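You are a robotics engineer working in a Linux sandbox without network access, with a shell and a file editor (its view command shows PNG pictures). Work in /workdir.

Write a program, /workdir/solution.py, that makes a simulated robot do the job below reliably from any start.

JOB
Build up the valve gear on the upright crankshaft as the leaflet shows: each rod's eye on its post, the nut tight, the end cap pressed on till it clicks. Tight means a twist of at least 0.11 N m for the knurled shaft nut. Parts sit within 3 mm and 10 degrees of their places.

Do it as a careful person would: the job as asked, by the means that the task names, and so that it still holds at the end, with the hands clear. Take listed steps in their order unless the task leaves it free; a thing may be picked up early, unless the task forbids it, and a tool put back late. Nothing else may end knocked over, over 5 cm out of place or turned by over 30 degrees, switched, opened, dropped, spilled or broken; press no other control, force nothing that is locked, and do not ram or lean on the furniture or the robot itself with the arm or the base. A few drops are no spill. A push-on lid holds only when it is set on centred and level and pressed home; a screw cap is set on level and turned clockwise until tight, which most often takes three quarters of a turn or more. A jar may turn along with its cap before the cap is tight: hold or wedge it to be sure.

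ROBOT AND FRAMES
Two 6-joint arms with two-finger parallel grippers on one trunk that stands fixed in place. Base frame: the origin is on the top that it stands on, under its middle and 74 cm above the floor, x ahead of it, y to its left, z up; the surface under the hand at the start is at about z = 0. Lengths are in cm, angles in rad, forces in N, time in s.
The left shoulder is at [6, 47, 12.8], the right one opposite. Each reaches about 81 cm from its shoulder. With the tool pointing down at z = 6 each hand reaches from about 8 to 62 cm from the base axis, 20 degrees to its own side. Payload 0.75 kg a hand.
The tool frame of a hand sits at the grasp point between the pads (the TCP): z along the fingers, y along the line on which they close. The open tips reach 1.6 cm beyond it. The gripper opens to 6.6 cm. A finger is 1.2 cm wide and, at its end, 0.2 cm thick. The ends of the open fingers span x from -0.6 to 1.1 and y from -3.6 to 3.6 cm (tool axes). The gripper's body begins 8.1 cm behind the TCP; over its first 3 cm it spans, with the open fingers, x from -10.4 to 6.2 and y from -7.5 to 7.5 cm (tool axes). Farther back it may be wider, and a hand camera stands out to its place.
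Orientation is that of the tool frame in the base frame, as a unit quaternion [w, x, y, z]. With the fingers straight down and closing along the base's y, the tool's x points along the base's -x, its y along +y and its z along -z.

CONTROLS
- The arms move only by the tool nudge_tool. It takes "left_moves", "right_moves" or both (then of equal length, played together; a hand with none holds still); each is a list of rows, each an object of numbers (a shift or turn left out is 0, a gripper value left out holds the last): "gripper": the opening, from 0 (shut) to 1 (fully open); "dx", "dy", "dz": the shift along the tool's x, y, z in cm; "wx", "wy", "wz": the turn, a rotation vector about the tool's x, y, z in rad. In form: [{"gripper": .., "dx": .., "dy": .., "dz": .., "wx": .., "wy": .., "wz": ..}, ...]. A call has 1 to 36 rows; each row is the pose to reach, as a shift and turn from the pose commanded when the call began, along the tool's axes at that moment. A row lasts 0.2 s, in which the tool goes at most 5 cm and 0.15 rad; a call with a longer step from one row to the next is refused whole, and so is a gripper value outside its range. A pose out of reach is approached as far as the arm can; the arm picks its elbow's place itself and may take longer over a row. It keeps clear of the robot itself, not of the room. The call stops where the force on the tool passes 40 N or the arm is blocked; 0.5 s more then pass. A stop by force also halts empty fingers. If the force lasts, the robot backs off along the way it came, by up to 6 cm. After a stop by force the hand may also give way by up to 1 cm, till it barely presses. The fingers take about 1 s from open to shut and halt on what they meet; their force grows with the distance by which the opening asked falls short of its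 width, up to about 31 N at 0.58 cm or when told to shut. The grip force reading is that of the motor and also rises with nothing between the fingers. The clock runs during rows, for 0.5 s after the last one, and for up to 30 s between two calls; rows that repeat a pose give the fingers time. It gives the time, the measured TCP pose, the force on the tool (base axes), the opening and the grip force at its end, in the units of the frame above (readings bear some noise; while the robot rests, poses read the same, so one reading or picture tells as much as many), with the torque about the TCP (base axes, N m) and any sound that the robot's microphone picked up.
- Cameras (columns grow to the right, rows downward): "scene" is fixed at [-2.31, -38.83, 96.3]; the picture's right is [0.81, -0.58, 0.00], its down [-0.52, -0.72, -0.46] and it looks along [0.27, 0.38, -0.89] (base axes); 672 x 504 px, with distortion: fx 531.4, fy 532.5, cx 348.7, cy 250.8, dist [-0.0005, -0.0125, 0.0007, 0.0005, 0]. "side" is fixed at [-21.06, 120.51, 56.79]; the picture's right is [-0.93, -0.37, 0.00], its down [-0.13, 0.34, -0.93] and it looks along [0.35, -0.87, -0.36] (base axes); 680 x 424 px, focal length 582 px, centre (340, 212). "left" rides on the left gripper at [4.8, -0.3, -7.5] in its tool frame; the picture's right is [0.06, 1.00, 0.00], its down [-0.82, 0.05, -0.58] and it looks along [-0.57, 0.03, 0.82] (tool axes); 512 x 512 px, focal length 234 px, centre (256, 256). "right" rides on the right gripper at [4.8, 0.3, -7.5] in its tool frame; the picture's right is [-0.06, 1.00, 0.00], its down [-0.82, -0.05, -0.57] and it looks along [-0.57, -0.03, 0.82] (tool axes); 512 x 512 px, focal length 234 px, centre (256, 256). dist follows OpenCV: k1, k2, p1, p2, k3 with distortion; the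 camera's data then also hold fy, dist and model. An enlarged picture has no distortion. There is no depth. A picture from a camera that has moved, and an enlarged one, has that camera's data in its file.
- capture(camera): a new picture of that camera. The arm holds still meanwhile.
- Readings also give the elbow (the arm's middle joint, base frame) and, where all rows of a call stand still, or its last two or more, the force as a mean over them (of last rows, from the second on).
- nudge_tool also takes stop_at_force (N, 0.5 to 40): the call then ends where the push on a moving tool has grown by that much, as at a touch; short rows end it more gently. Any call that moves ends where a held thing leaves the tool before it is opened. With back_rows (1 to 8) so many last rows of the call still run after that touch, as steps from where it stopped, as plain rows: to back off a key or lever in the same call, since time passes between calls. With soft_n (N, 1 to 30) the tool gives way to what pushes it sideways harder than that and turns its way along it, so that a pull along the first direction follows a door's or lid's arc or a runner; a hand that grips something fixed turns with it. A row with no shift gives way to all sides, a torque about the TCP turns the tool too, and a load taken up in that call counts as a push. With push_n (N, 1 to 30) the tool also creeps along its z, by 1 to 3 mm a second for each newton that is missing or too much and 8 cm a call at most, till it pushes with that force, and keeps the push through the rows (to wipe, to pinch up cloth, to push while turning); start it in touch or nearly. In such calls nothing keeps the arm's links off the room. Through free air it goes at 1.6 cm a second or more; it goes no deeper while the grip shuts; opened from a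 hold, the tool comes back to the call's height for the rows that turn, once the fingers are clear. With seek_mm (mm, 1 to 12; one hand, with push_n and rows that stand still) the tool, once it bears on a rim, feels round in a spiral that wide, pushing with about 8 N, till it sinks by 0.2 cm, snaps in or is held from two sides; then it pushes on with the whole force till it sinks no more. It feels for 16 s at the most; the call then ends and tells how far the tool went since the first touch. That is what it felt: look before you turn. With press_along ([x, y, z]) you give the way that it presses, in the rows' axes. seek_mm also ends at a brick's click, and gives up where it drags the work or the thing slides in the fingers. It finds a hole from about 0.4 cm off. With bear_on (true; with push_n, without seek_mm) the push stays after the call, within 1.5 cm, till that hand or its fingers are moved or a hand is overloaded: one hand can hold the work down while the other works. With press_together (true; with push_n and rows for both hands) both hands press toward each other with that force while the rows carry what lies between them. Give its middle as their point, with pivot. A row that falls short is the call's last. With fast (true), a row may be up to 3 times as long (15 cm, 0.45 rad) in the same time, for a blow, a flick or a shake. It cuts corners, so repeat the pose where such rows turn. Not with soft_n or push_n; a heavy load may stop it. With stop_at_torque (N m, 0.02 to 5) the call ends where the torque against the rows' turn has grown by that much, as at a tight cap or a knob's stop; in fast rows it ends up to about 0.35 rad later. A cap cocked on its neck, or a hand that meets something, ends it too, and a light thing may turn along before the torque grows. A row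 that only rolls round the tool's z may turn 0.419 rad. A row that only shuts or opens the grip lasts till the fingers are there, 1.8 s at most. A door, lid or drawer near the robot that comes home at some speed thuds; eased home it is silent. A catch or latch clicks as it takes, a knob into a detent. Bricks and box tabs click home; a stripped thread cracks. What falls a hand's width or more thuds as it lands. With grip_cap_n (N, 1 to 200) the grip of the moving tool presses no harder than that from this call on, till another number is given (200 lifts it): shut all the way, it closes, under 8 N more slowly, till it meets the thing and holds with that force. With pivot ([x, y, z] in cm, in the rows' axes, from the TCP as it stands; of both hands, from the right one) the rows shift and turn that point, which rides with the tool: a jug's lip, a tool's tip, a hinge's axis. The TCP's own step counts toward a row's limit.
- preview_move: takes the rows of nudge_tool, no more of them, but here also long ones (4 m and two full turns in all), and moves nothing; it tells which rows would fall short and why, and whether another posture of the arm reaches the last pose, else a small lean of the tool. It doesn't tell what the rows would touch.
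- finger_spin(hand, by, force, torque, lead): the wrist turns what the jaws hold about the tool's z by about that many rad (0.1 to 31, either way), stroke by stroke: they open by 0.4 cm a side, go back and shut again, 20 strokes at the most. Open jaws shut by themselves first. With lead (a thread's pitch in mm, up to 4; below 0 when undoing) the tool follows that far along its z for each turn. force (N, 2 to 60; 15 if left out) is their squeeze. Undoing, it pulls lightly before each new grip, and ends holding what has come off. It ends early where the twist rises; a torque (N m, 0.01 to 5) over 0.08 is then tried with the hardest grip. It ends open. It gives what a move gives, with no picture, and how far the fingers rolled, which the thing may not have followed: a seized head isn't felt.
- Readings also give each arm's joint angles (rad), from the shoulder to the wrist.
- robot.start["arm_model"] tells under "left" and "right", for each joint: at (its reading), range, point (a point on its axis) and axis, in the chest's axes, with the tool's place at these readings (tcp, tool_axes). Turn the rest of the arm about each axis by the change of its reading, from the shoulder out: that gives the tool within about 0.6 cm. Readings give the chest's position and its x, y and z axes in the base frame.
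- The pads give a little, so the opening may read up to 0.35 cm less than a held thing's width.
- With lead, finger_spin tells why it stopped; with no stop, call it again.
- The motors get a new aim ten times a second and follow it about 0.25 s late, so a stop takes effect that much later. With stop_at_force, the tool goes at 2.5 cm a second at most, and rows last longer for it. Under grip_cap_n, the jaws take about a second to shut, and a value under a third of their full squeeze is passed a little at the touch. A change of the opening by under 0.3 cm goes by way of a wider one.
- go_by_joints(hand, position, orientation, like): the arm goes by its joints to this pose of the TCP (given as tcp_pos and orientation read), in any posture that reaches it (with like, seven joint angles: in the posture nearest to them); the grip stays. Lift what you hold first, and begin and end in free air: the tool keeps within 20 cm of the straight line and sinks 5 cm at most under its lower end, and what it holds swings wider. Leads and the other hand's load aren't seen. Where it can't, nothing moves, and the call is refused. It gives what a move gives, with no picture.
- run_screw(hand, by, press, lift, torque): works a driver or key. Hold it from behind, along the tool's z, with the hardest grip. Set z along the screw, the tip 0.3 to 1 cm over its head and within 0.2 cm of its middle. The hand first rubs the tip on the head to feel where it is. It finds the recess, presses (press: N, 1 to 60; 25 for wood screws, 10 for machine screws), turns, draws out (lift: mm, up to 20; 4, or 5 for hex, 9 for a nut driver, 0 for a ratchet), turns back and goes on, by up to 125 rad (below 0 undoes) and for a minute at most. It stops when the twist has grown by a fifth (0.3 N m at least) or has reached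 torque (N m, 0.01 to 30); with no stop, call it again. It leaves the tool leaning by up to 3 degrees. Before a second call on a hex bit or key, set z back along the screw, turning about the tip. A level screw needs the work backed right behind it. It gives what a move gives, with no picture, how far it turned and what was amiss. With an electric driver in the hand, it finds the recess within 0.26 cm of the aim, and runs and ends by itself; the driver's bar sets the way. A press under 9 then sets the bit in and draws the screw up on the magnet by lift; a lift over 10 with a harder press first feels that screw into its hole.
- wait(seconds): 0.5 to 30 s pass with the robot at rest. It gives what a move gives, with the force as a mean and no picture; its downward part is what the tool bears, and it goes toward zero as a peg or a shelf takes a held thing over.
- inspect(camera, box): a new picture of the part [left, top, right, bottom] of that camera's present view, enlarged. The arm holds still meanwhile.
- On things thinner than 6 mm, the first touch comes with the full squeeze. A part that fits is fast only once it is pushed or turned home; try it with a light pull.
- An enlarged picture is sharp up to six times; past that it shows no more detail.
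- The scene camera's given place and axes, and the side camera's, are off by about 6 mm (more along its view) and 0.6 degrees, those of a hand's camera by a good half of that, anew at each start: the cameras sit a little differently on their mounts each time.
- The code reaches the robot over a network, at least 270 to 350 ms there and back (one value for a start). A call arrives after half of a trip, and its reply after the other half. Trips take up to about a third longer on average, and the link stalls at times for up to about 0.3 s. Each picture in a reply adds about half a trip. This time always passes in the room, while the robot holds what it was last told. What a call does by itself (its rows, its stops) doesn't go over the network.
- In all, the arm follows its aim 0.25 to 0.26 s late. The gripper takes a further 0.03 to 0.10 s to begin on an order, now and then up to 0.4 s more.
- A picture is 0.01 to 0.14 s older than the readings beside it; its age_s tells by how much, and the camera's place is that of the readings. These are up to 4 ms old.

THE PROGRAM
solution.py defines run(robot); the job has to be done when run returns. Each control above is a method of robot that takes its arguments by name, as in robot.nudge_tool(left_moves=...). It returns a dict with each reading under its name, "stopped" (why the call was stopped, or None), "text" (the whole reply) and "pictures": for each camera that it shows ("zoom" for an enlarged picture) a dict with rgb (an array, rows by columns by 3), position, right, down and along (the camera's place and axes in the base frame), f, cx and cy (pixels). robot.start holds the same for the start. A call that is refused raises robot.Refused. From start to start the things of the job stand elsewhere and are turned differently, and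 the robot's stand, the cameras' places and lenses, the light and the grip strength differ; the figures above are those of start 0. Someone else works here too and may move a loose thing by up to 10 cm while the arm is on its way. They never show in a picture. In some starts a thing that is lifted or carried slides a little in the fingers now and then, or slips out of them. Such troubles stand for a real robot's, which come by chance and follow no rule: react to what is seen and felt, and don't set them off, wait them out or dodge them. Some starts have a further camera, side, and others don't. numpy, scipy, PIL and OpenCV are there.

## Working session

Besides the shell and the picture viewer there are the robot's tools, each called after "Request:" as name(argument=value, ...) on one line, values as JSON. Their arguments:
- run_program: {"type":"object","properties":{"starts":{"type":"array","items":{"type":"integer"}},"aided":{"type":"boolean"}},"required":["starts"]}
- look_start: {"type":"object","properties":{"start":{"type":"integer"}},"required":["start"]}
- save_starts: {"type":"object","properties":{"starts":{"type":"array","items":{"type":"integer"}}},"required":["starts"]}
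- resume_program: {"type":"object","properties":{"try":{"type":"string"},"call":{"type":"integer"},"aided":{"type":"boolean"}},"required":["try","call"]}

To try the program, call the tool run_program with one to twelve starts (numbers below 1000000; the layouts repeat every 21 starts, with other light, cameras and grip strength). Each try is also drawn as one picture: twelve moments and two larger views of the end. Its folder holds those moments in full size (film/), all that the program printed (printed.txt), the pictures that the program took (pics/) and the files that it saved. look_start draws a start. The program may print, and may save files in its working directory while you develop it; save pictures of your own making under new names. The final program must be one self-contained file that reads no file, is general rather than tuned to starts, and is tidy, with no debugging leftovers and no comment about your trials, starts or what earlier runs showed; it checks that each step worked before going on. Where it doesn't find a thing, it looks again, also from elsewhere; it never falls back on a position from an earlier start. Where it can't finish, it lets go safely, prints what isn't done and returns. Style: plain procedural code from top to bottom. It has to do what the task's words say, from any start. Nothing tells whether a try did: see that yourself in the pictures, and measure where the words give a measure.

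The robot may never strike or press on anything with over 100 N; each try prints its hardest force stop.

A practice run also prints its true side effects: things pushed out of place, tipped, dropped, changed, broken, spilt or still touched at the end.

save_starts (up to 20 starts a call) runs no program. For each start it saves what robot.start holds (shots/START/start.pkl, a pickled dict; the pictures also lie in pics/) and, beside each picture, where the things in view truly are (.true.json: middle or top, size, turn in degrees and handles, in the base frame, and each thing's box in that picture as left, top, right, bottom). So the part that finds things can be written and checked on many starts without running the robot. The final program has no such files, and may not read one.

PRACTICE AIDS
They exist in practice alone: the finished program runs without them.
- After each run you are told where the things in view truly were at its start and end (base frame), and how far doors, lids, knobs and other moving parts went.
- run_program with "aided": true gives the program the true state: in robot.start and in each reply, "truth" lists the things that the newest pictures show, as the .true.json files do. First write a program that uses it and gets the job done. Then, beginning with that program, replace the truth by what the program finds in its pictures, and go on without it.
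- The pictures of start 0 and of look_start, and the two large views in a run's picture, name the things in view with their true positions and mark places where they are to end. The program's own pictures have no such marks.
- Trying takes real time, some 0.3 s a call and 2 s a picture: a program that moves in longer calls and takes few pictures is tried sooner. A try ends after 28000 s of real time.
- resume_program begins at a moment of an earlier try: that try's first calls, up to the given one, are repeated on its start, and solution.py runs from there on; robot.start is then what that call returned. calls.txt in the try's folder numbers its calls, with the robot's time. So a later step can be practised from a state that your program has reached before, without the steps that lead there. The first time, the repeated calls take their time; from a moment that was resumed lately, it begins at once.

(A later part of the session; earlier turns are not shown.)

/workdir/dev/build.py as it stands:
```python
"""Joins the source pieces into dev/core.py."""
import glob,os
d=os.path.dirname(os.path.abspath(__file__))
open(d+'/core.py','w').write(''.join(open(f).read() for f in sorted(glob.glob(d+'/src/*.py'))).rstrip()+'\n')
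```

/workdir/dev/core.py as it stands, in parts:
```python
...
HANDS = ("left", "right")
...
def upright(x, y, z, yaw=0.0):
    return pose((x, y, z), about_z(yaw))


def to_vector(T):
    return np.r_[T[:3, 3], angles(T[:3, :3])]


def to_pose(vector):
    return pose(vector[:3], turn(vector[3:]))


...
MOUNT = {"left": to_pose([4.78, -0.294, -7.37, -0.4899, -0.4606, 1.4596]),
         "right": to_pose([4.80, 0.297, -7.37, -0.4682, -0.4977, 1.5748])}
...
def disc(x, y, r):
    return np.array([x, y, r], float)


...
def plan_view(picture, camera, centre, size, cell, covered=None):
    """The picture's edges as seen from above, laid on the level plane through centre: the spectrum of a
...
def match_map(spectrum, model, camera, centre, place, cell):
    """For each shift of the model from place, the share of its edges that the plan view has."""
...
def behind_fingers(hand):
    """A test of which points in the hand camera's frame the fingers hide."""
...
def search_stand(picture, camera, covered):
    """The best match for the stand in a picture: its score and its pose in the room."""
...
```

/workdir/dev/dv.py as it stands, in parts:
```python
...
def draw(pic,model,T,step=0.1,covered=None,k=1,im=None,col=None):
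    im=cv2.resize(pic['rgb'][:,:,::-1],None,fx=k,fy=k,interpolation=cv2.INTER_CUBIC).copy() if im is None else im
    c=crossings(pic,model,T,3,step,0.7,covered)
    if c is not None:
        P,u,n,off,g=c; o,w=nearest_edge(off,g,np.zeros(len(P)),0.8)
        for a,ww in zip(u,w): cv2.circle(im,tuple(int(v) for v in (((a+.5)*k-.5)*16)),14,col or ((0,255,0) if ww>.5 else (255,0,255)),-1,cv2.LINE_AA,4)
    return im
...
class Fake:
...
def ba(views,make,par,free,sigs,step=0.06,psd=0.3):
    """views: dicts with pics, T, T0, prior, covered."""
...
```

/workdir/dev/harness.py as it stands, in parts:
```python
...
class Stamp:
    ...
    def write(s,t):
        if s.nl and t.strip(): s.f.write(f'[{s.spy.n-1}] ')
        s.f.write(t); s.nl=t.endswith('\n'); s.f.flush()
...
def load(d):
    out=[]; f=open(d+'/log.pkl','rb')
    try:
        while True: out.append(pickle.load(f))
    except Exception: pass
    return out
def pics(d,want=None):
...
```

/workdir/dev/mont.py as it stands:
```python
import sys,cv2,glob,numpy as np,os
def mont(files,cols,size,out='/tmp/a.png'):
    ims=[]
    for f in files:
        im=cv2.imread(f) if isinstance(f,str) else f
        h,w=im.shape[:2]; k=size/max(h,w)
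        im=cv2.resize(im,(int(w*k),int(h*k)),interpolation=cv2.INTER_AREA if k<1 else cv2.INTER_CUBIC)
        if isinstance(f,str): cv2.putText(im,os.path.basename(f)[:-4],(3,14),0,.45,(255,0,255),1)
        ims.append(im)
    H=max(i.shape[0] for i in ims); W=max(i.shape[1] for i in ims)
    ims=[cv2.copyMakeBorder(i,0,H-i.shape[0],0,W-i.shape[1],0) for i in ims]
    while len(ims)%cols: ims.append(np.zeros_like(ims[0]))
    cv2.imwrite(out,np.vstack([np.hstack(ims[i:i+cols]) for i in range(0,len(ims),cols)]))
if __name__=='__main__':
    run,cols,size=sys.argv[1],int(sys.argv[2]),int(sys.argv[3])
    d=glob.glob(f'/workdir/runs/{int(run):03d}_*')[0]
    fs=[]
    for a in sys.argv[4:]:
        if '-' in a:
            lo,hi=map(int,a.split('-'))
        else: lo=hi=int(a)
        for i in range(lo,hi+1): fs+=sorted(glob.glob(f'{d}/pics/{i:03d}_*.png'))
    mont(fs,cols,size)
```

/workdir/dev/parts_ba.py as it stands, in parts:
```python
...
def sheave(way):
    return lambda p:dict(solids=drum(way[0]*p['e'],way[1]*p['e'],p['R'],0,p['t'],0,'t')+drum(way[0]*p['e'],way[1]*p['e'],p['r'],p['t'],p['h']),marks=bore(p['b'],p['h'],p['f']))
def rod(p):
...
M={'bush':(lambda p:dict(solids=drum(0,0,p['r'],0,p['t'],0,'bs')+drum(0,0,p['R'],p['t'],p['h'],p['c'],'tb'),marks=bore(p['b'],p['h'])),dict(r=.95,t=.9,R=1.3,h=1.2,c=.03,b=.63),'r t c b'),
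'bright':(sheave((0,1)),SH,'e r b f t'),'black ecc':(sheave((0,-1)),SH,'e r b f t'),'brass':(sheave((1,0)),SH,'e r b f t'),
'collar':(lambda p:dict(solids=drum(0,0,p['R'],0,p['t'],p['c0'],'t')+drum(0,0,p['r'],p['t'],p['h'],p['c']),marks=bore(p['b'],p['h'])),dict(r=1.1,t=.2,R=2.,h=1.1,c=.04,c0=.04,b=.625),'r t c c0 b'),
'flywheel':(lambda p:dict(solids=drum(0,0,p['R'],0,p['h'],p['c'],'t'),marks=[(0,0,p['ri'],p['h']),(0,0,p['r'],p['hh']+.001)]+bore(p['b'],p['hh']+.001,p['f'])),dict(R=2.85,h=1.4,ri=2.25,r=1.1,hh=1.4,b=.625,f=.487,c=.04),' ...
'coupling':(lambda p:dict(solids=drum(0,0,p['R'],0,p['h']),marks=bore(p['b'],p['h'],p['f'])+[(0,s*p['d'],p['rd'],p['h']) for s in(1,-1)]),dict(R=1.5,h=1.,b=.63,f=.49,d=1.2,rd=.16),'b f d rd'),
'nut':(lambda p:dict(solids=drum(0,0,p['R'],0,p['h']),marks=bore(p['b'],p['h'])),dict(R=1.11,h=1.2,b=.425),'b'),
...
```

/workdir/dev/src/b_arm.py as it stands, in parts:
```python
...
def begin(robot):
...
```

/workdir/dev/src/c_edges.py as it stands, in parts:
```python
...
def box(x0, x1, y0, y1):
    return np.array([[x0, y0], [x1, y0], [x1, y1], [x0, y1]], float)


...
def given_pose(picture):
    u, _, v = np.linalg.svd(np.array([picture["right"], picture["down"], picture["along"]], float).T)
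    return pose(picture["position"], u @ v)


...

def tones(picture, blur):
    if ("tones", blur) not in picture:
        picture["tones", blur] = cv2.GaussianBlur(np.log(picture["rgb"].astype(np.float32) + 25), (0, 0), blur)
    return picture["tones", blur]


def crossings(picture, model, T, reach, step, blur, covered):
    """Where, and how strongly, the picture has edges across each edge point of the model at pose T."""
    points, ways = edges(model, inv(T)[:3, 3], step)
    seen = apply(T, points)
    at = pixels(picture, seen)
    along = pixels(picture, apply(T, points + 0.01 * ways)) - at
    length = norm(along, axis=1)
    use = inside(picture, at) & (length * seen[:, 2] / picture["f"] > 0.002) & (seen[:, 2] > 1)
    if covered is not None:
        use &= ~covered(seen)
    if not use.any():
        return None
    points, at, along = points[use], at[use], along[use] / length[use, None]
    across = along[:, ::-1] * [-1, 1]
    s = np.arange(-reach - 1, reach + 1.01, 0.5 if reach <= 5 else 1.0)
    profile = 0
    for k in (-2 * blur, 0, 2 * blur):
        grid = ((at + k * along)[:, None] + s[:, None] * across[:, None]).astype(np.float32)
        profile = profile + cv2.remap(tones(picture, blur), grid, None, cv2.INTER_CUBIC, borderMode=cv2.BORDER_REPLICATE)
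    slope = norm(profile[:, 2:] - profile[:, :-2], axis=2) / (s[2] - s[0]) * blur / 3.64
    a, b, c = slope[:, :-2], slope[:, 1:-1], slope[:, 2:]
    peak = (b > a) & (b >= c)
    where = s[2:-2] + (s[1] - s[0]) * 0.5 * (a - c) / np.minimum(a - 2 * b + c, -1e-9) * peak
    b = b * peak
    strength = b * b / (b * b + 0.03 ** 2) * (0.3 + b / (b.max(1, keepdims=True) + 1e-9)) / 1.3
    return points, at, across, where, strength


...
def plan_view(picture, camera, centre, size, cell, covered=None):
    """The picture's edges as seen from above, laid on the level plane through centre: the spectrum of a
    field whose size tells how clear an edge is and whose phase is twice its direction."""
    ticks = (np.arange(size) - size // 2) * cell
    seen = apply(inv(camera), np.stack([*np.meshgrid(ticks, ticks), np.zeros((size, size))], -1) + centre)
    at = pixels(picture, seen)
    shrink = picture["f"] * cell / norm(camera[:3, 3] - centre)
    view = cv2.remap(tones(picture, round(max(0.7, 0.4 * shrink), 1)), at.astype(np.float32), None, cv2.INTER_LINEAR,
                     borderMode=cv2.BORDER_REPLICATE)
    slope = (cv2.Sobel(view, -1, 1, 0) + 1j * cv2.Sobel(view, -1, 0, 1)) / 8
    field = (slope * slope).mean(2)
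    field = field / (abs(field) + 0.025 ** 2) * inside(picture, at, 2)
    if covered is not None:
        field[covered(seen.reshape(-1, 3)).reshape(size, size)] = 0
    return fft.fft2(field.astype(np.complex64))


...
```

View /tmp/a.png

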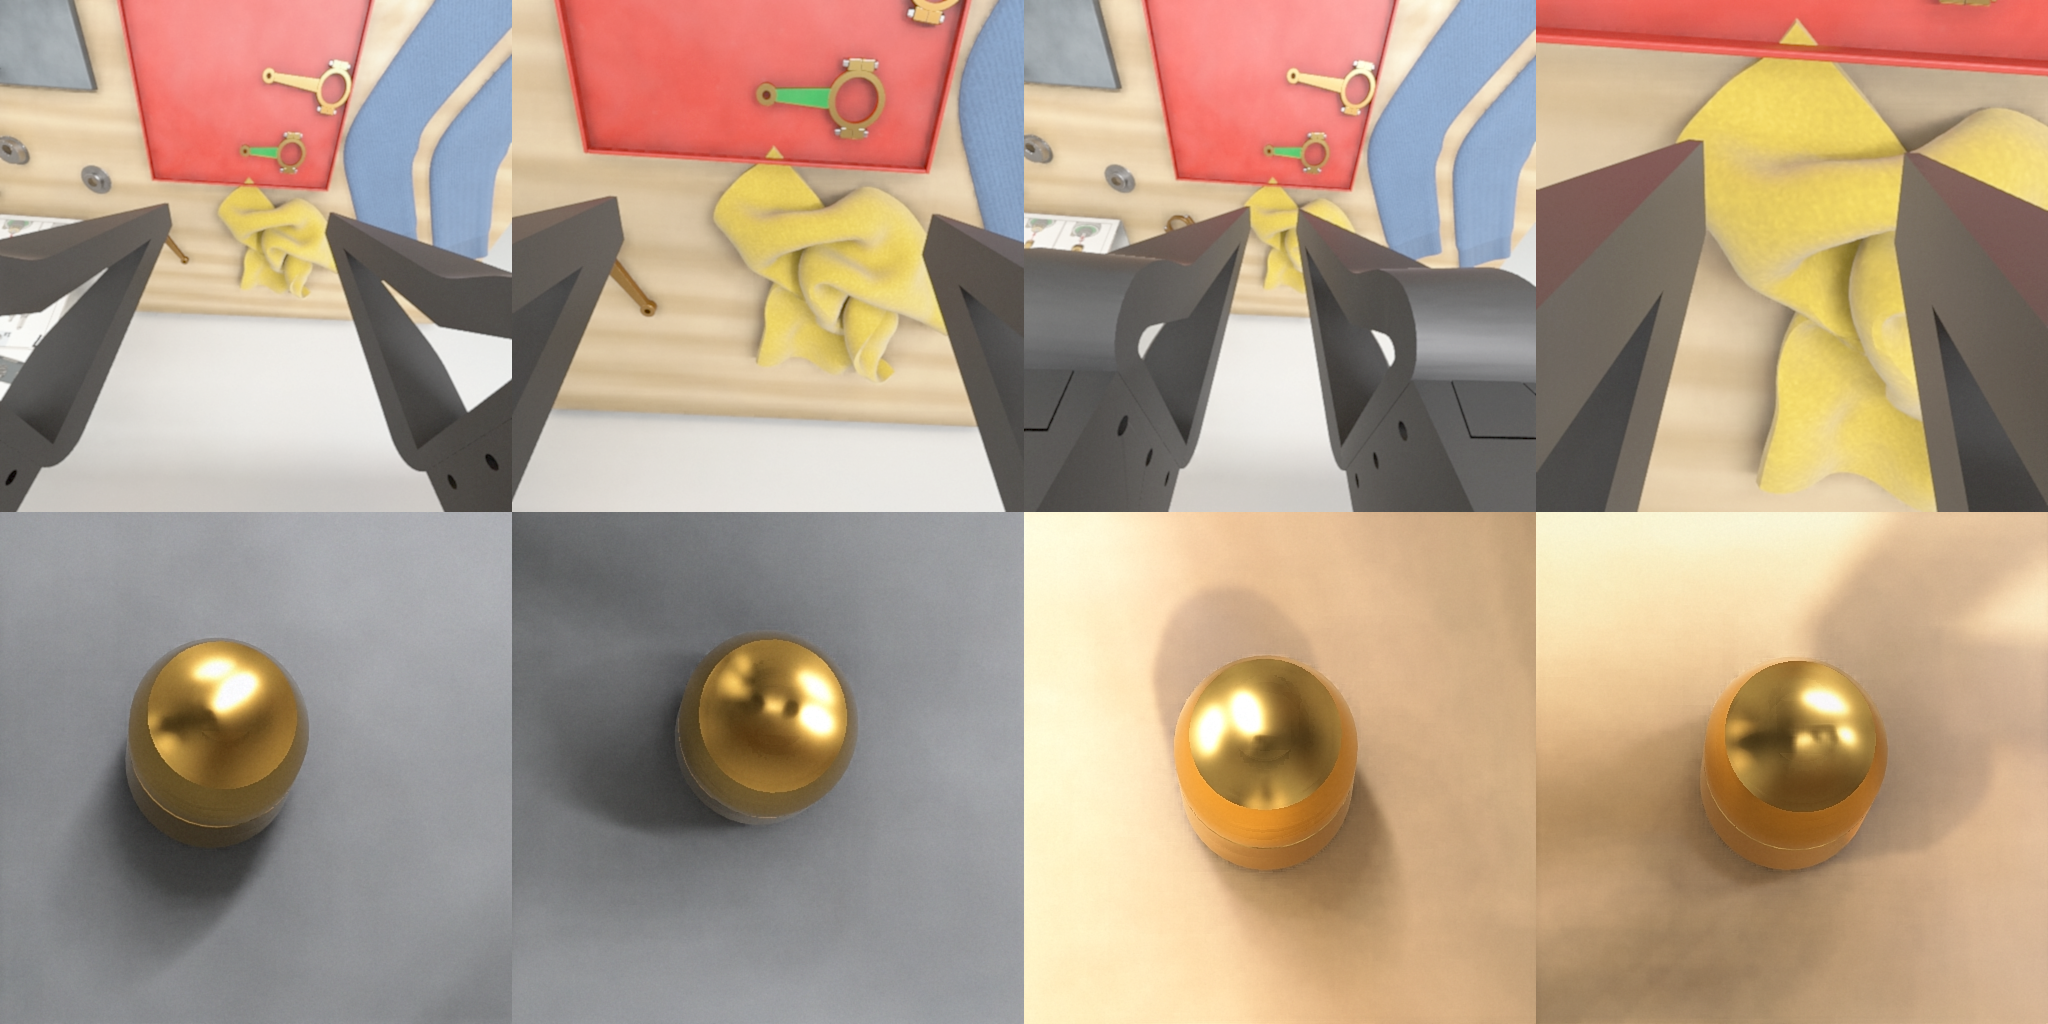

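```bash
cd /workdir/dev; cat > /tmp/t6.py <<'E'
import sys; sys.path.insert(0,'/workdir/dev')
from dv import *
from parts_ba import drum
S=[s for n in (0,2,10) for s in pickle.load(open(f'/workdir/runs/009_start{n}/shots.pkl','rb'))]
def fm(w):
    def make(p):
        marks=[]
        for s in (1,-1):
            A=np.array([p['xa'],s*(w/2+p['ya']),p['z']]); B=np.array([p['xb'],s*(w/2+p['yb']),p['z']])
            marks+=[(A,B),(B,B+4*np.array([p['bx'],s*p['by'],-1])),(A+[0,s*p['t'],0],A+[0,s*p['t'],0]+3*np.array([p['ax'],s*p['ay'],-1]))]
        return dict(solids=[],marks=marks)
    return make
s=S[1]; M=to_pose(s['errors'][6:])@MOUNT[s['hand']]; p=s['pic']
def back(u,v,y): 
    r=M[:3,:3]@[(u-p['cx'])/p['f'],(v-p['cy'])/p['f'],1]; return M[:3,3]+r*(y-M[1,3])/r[1]
print(back(101,197,-3.3),back(110,238,-3.3),back(421,214,3.3),back(412,257,3.3)); print(back(0,500,-3.7),back(0,228,-5),back(511,258,5))
par=dict(xa=.85,xb=-.3,ya=0.,yb=0.,z=1.6,bx=-.1,by=.1,t=.05,ax=.05,ay=.5)
views=[]
for s in S:
    if s['what']!='fingers': continue
    T0=inv(to_pose(s['errors'][6:])@MOUNT[s['hand']]); mk=fm(s['width'])
    views.append(dict(pics=[s['pic']],T=T0,T0=T0,prior=(.05,.05,.05,.002,.002,.002),make=mk,s=s))
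par=ba(views,None,par,list(par),[12,12,8,8,6,6,4,4,3,3,2,2,1.5,1,1,1,.8,.8],0.1)
for v in views[1::2]: print(v['s']['hand'],v['s']['width'],round(v['score'],2),to_vector(inv(v['T0'])@v['T']))
ims=[draw(v['pics'][0],v['make'](par),v['T'],0.15) for v in views[1:12:2]]
capm=lambda p:dict(solids=[(disc(0,0,p['R']),0,p['g'],'ts'),(disc(0,0,p['r']+.07),p['g'],p['h']-.15,'')],marks=[(0,0,p['r'],p['h'])])
par=dict(R=.8,g=.65,r=.63,h=1.3); views=[]
for s in S:
    t=s['what']
    if t=='fingers' or 'cap' not in t['name']: continue
    z=0.4 if t['foot_top_z'][0]>.2 else 0; c=np.array([*t['centre'][:2],z+1.3]); p=s['pic']; C=s['cam']; cell=.04
    F=plan_view(p,C,c,160,cell); m=match_map(F,capm(par),C,c,upright(c[0],c[1],z),cell); i,j=np.unravel_index(m.argmax(),m.shape)
    T0=inv(C)@upright(c[0]+(j-80)*cell,c[1]+(i-80)*cell,z); views.append(dict(pics=[p],T=T0,T0=T0,prior=(.3,.3,.05,.004,.004,.01)))
par=ba(views,capm,par,['R','g','r'],[5,4,3,2,2,1.5,1,1,.8,.8],0.04)
ims+=[draw(v['pics'][0],capm(par),v['T'],0.06) for v in views[:6]]
mont(ims,4,480)
E
python3 /tmp/t6.py
```

```text
[ 0.89  -3.3    1.264] [-0.098 -3.3    1.388] [0.846 3.3   1.409] [-0.117  3.3    1.278]
[-1.863 -3.7   -3.646] [ 0.512 -5.     0.421] [0.403 5.    0.5  ]
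score 0.861 xa=0.768(0.023) xb=-0.155(0.016) ya=-0.004(0.005) yb=-0.006(0.004) z=1.548(0.023) bx=-0.369(0.005) by=0.104(0.002) t=0.395(0.053) ax=0.200(0.009) ay=0.440(0.026)
left 6.6 0.86 [-0.007  0.024 -0.098  0.002 -0.    -0.001]
left 1.95 0.84 [-0.018  0.021 -0.124  0.002 -0.    -0.   ]
right 6.6 0.86 [ 0.023  0.031  0.036 -0.     0.    -0.002]
right 2.05 0.86 [-0.027  0.025  0.095 -0.001  0.    -0.001]
left 6.6 0.87 [ 0.034  0.016  0.004  0.001  0.    -0.   ]
left 2.04 0.86 [-0.001  0.015  0.027  0.001 -0.     0.   ]
right 6.6 0.87 [ 0.008  0.019  0.037 -0.001  0.     0.001]
right 2.02 0.86 [-0.01   0.02   0.018 -0.002 -0.     0.001]
right 6.59 0.86 [ 0.02   0.027  0.047 -0.     0.    -0.001]
right 2.03 0.84 [ 0.006  0.024  0.036 -0.001  0.     0.   ]
left 6.59 0.87 [-0.025 -0.03   0.077 -0.     0.     0.002]
left 1.95 0.86 [-0.06  -0.029  0.101  0.     0.     0.001]
score 0.752 R=0.812(0.001) g=0.705(0.006) r=0.658(0.001)
```

View /tmp/a.png

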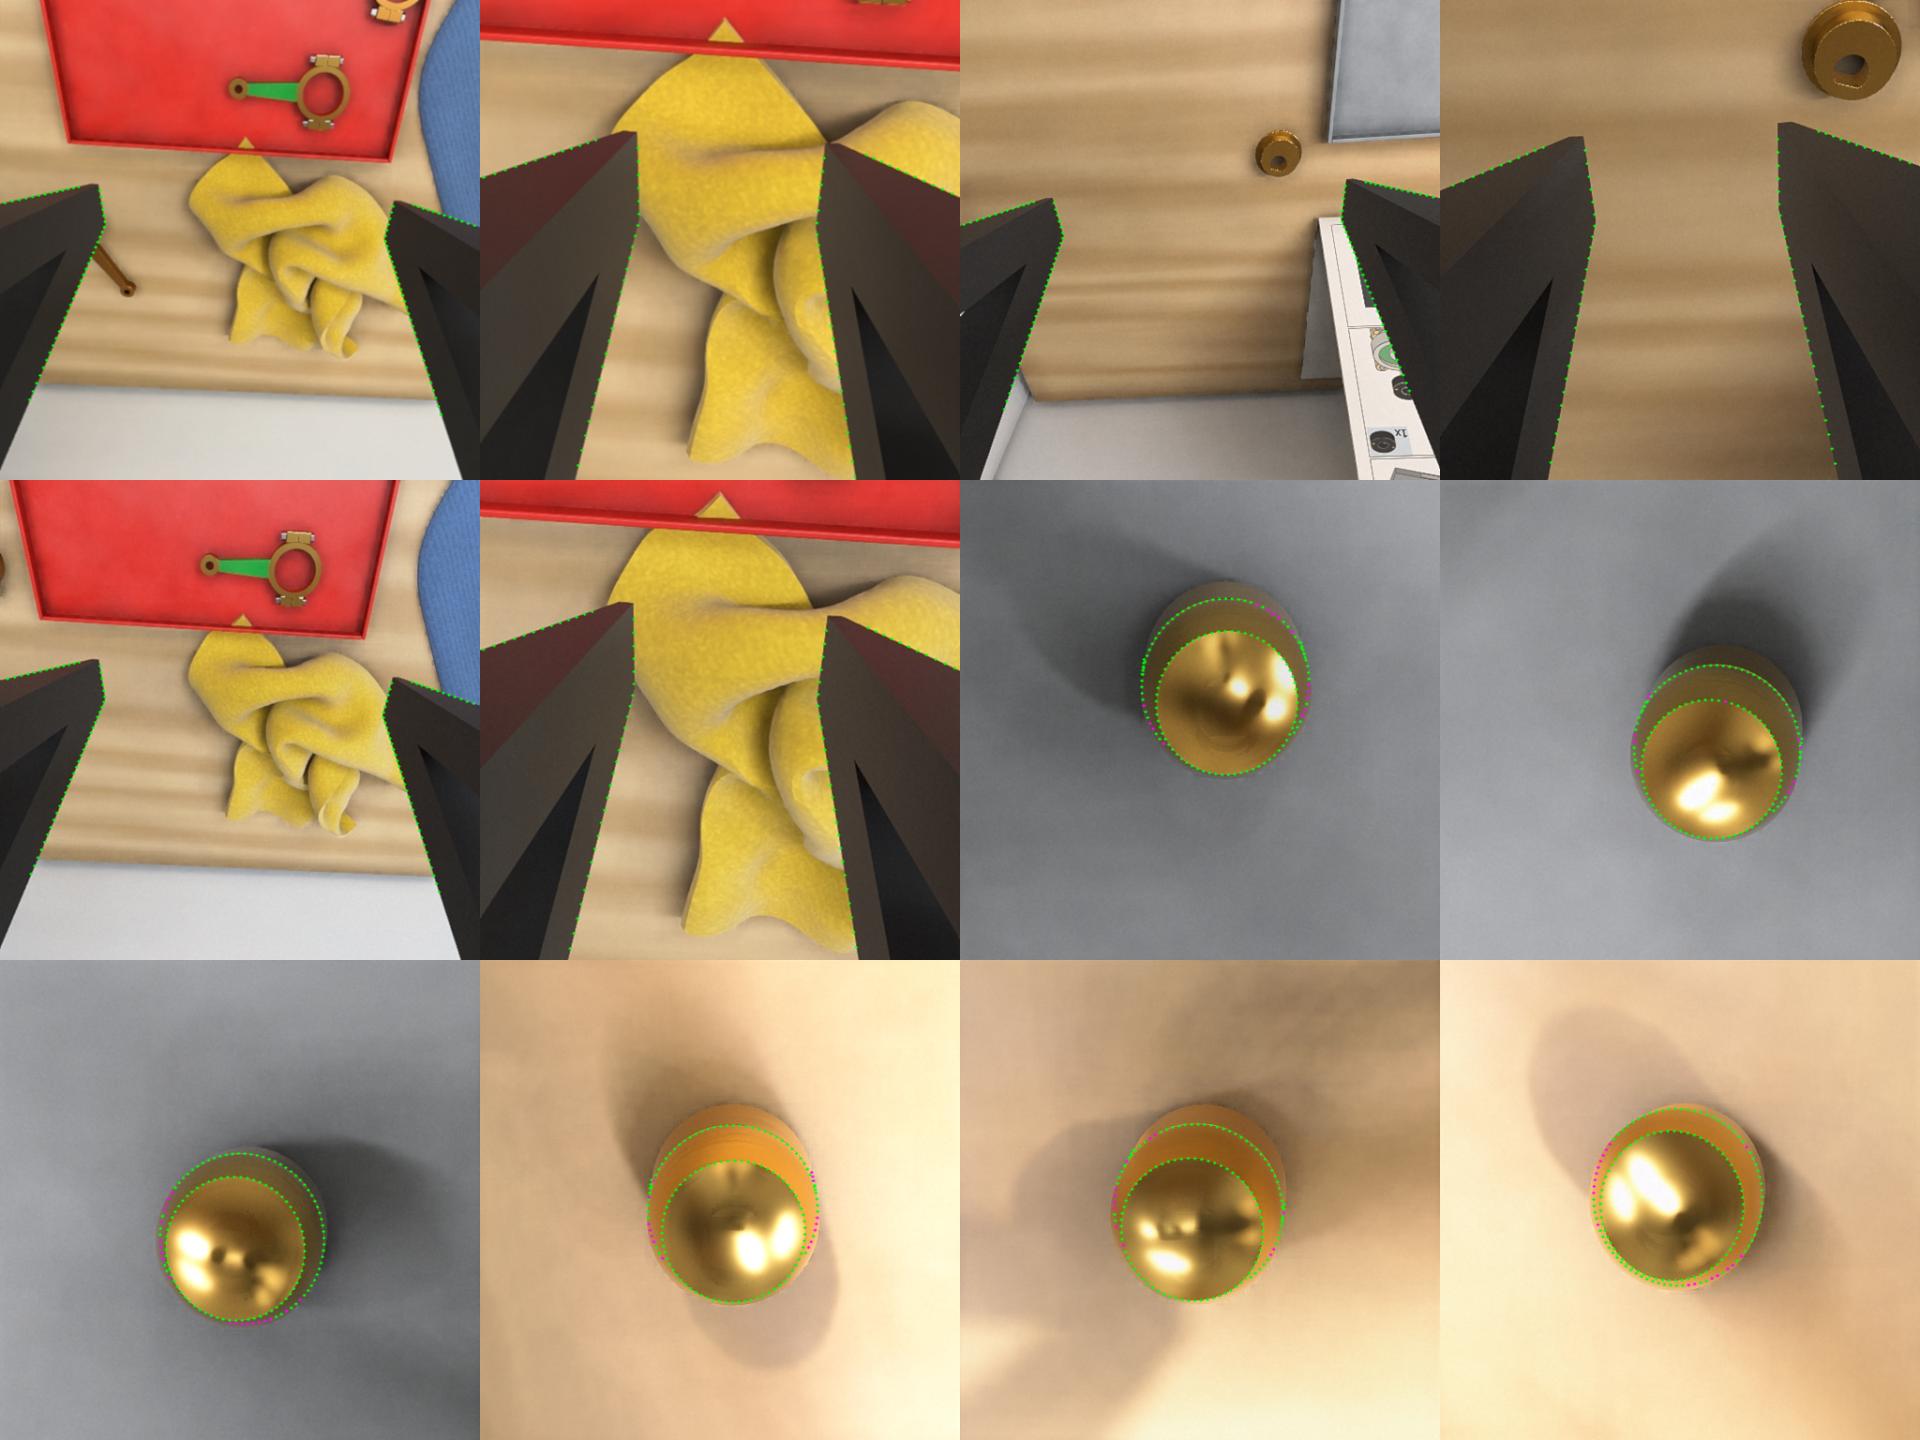

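```bash
cd /workdir/dev; python3 - <<'E'
s=open('src/c_edges.py').read()
s=s.replace('''def tones(picture, blur):
    if ("tones", blur) not in picture:
        picture["tones", blur] = cv2.GaussianBlur(np.log(picture["rgb"].astype(np.float32) + 25), (0, 0), blur)''','''def tones(picture, blur):
    if ("tones", blur) not in picture:
        picture["tones", blur] = cv2.GaussianBlur(picture["rgb"].astype(np.float32) + 25, (0, 0), blur)''')
s=s.replace('''    slope = norm(profile[:, 2:] - profile[:, :-2], axis=2) / (s[2] - s[0]) * blur / 3.64
''','''    profile = profile / profile.mean(1, keepdims=True)
    slope = norm(profile[:, 2:] - profile[:, :-2], axis=2) / (s[2] - s[0]) * blur / 1.21
''')
s=s.replace('''    view = cv2.remap(tones(picture, round(max(0.7, 0.4 * shrink), 1)), at.astype(np.float32), None, cv2.INTER_LINEAR,
                     borderMode=cv2.BORDER_REPLICATE)''','''    view = np.log(cv2.remap(tones(picture, round(max(0.7, 0.4 * shrink), 1)), at.astype(np.float32), None,
                            cv2.INTER_LINEAR, borderMode=cv2.BORDER_REPLICATE))''')
open('src/c_edges.py','w').write(s)
s=open('parts_ba.py').read()
s=s.replace("0,p['t'],p['c0'],'t')","0,p['t'],0,'t')").replace("'r t c c0 b'","'r R c'").replace("dict(r=1.1,t=.2,R=2.,h=1.1,c=.04,c0=.04,b=.625)","dict(r=1.11,t=.2,R=1.98,h=1.1,c=.04,b=.623)")
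s=s.replace("0,p['h'],p['c'],'t'),marks=[(0,0,p['ri']","0,p['h'],0,'t'),marks=[(0,0,p['ri']").replace("hh']+.001","h']").replace("'c hh ri r b f'","'ri r b f'")
open('parts_ba.py','w').write(s)
E
python3 build.py; python3 parts_ba.py | grep -v '^    '; cat > stand_ba.py <<'E'
from dv import *
import harness
def make(p):
    half=np.arccos(p['f']/p['r']); a=np.pi+np.linspace(half,2*np.pi-half,30); w=p['r']*np.sin(half)*.9
    solids=[(box(p['x0'],p['x1'],-p['y1'],p['y1']),0,p['zp'],'t'),(disc(0,0,2.3),1.2,7.6,''),(p['r']*np.c_[np.cos(a),np.sin(a)],7.9,p['zs'],'s'),(disc(0,0,p['rs']),p['zs'],p['zt']-.1,'s')]
    marks=[(0,0,p['r'],p['zs'],a[0],a[-1]),(0,0,p['rt'],p['zt']),((-p['f'],-w,p['zs']),(-p['f'],w,p['zs']))]
    for x,y,top in ((0,7.6,p['zl']),(0,-7.6,p['zr']),(p['xb'],0,p['zb'])):
        solids+=[(disc(x,y,p['rp']),1.2,top,'ts'),(disc(x,y,p['rq']),top,top+p['L']-.11,'s')]; marks.append((x,y,p['rr'],top+p['L']))
    return dict(solids=solids,marks=marks)
par=dict(f=.457,r=.595,x0=-4.78,x1=7.78,y1=9.48,zp=1.2,zs=17.02,rs=.394,zt=19.64,rt=.3,zl=9.3,zr=10.5,zb=12.82,xb=6.2,rp=.54,rq=.24,L=1.2,rr=.125)
if __name__=='__main__':
    views=[]
    for d in ('009_start0','009_start2','009_start10','007_start0','007_start5'):
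        ps=harness.pics('../runs/'+d,set(range(30)) if d[2]=='9' else set(range(66,100)))
        begin(Fake(harness.load('../runs/'+d)[0][3])); last=None
        for p in ps:
            if p['n']==0 or p['cam'] not in HANDS: continue
            if last is not None and abs(last['pics'][0]['position']-p['position']).max()<.05: last['pics'].append(p); continue
            C=given_pose(p); cov=behind_fingers(p['cam']); sc,T=search_stand(p,C,cov); last=None
            if sc>.75: last=dict(pics=[p],T=inv(C)@T,T0=inv(C)@T,prior=(1,1,1,.1,.1,.1),covered=cov); views.append(last)
    print(len(views))
    par=ba(views,make,par,[k for k in par if k!='zp'],[2,1.5,1,1,.8,.8,.8],0.1)
E
python3 stand_ba.py
```

```text
bush score 0.844 r=0.950(0.300) t=0.939(0.011) c=0.039(0.001) b=0.619(0.001)
bright score 0.834 e=0.400(0.001) r=1.397(0.001) b=0.621(0.001) f=0.483(0.002) t=0.190(0.005)
black ecc score 0.843 e=0.401(0.001) r=1.400(0.001) b=0.627(0.001) f=0.490(0.002) t=0.206(0.006)
brass score 0.842 e=0.404(0.002) r=1.406(0.001) b=0.630(0.001) f=0.495(0.003) t=0.209(0.004)
collar score 0.827 r=1.109(0.001) R=1.974(0.002) c=0.041(0.001)
flywheel score 0.843 ri=2.272(0.001) r=1.116(0.001) b=0.630(0.002) f=0.490(0.004)
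coupling score 0.845 b=0.622(0.001) f=0.484(0.002) d=1.225(0.002) rd=0.161(0.001)
nut score 0.567 b=0.428(0.001)
strap score 0.832 R=1.798(0.001) r=0.646(0.001) hs=0.807(0.006) w0=0.566(0.002) w1=0.335(0.002) lx=0.765(0.002) ly=2.367(0.002) hl=0.864(0.007) b=1.421(0.001) be=0.288(0.002)
green score 0.821 R=1.803(0.001) r=0.631(0.001) hs=0.781(0.008) w0=0.589(0.003) w1=0.354(0.003) lx=0.777(0.003) ly=2.378(0.003) hl=0.867(0.008) b=1.420(0.001) be=0.289(0.002)
36
score 0.821 f=0.456(0.004) r=0.595(0.001) x0=-4.782(0.003) x1=7.750(0.004) y1=9.458(0.003) zs=17.009(0.008) rs=0.386(0.002) zt=19.539(0.008) rt=0.299(0.002) zl=9.281(0.008) zr=10.494(0.007) zb=12.807(0.007) xb=6.194(0.003) rp=0.540(0.001) rq=0.242(0.002) L=1.209(0.004) rr=0.123(0.002)
```

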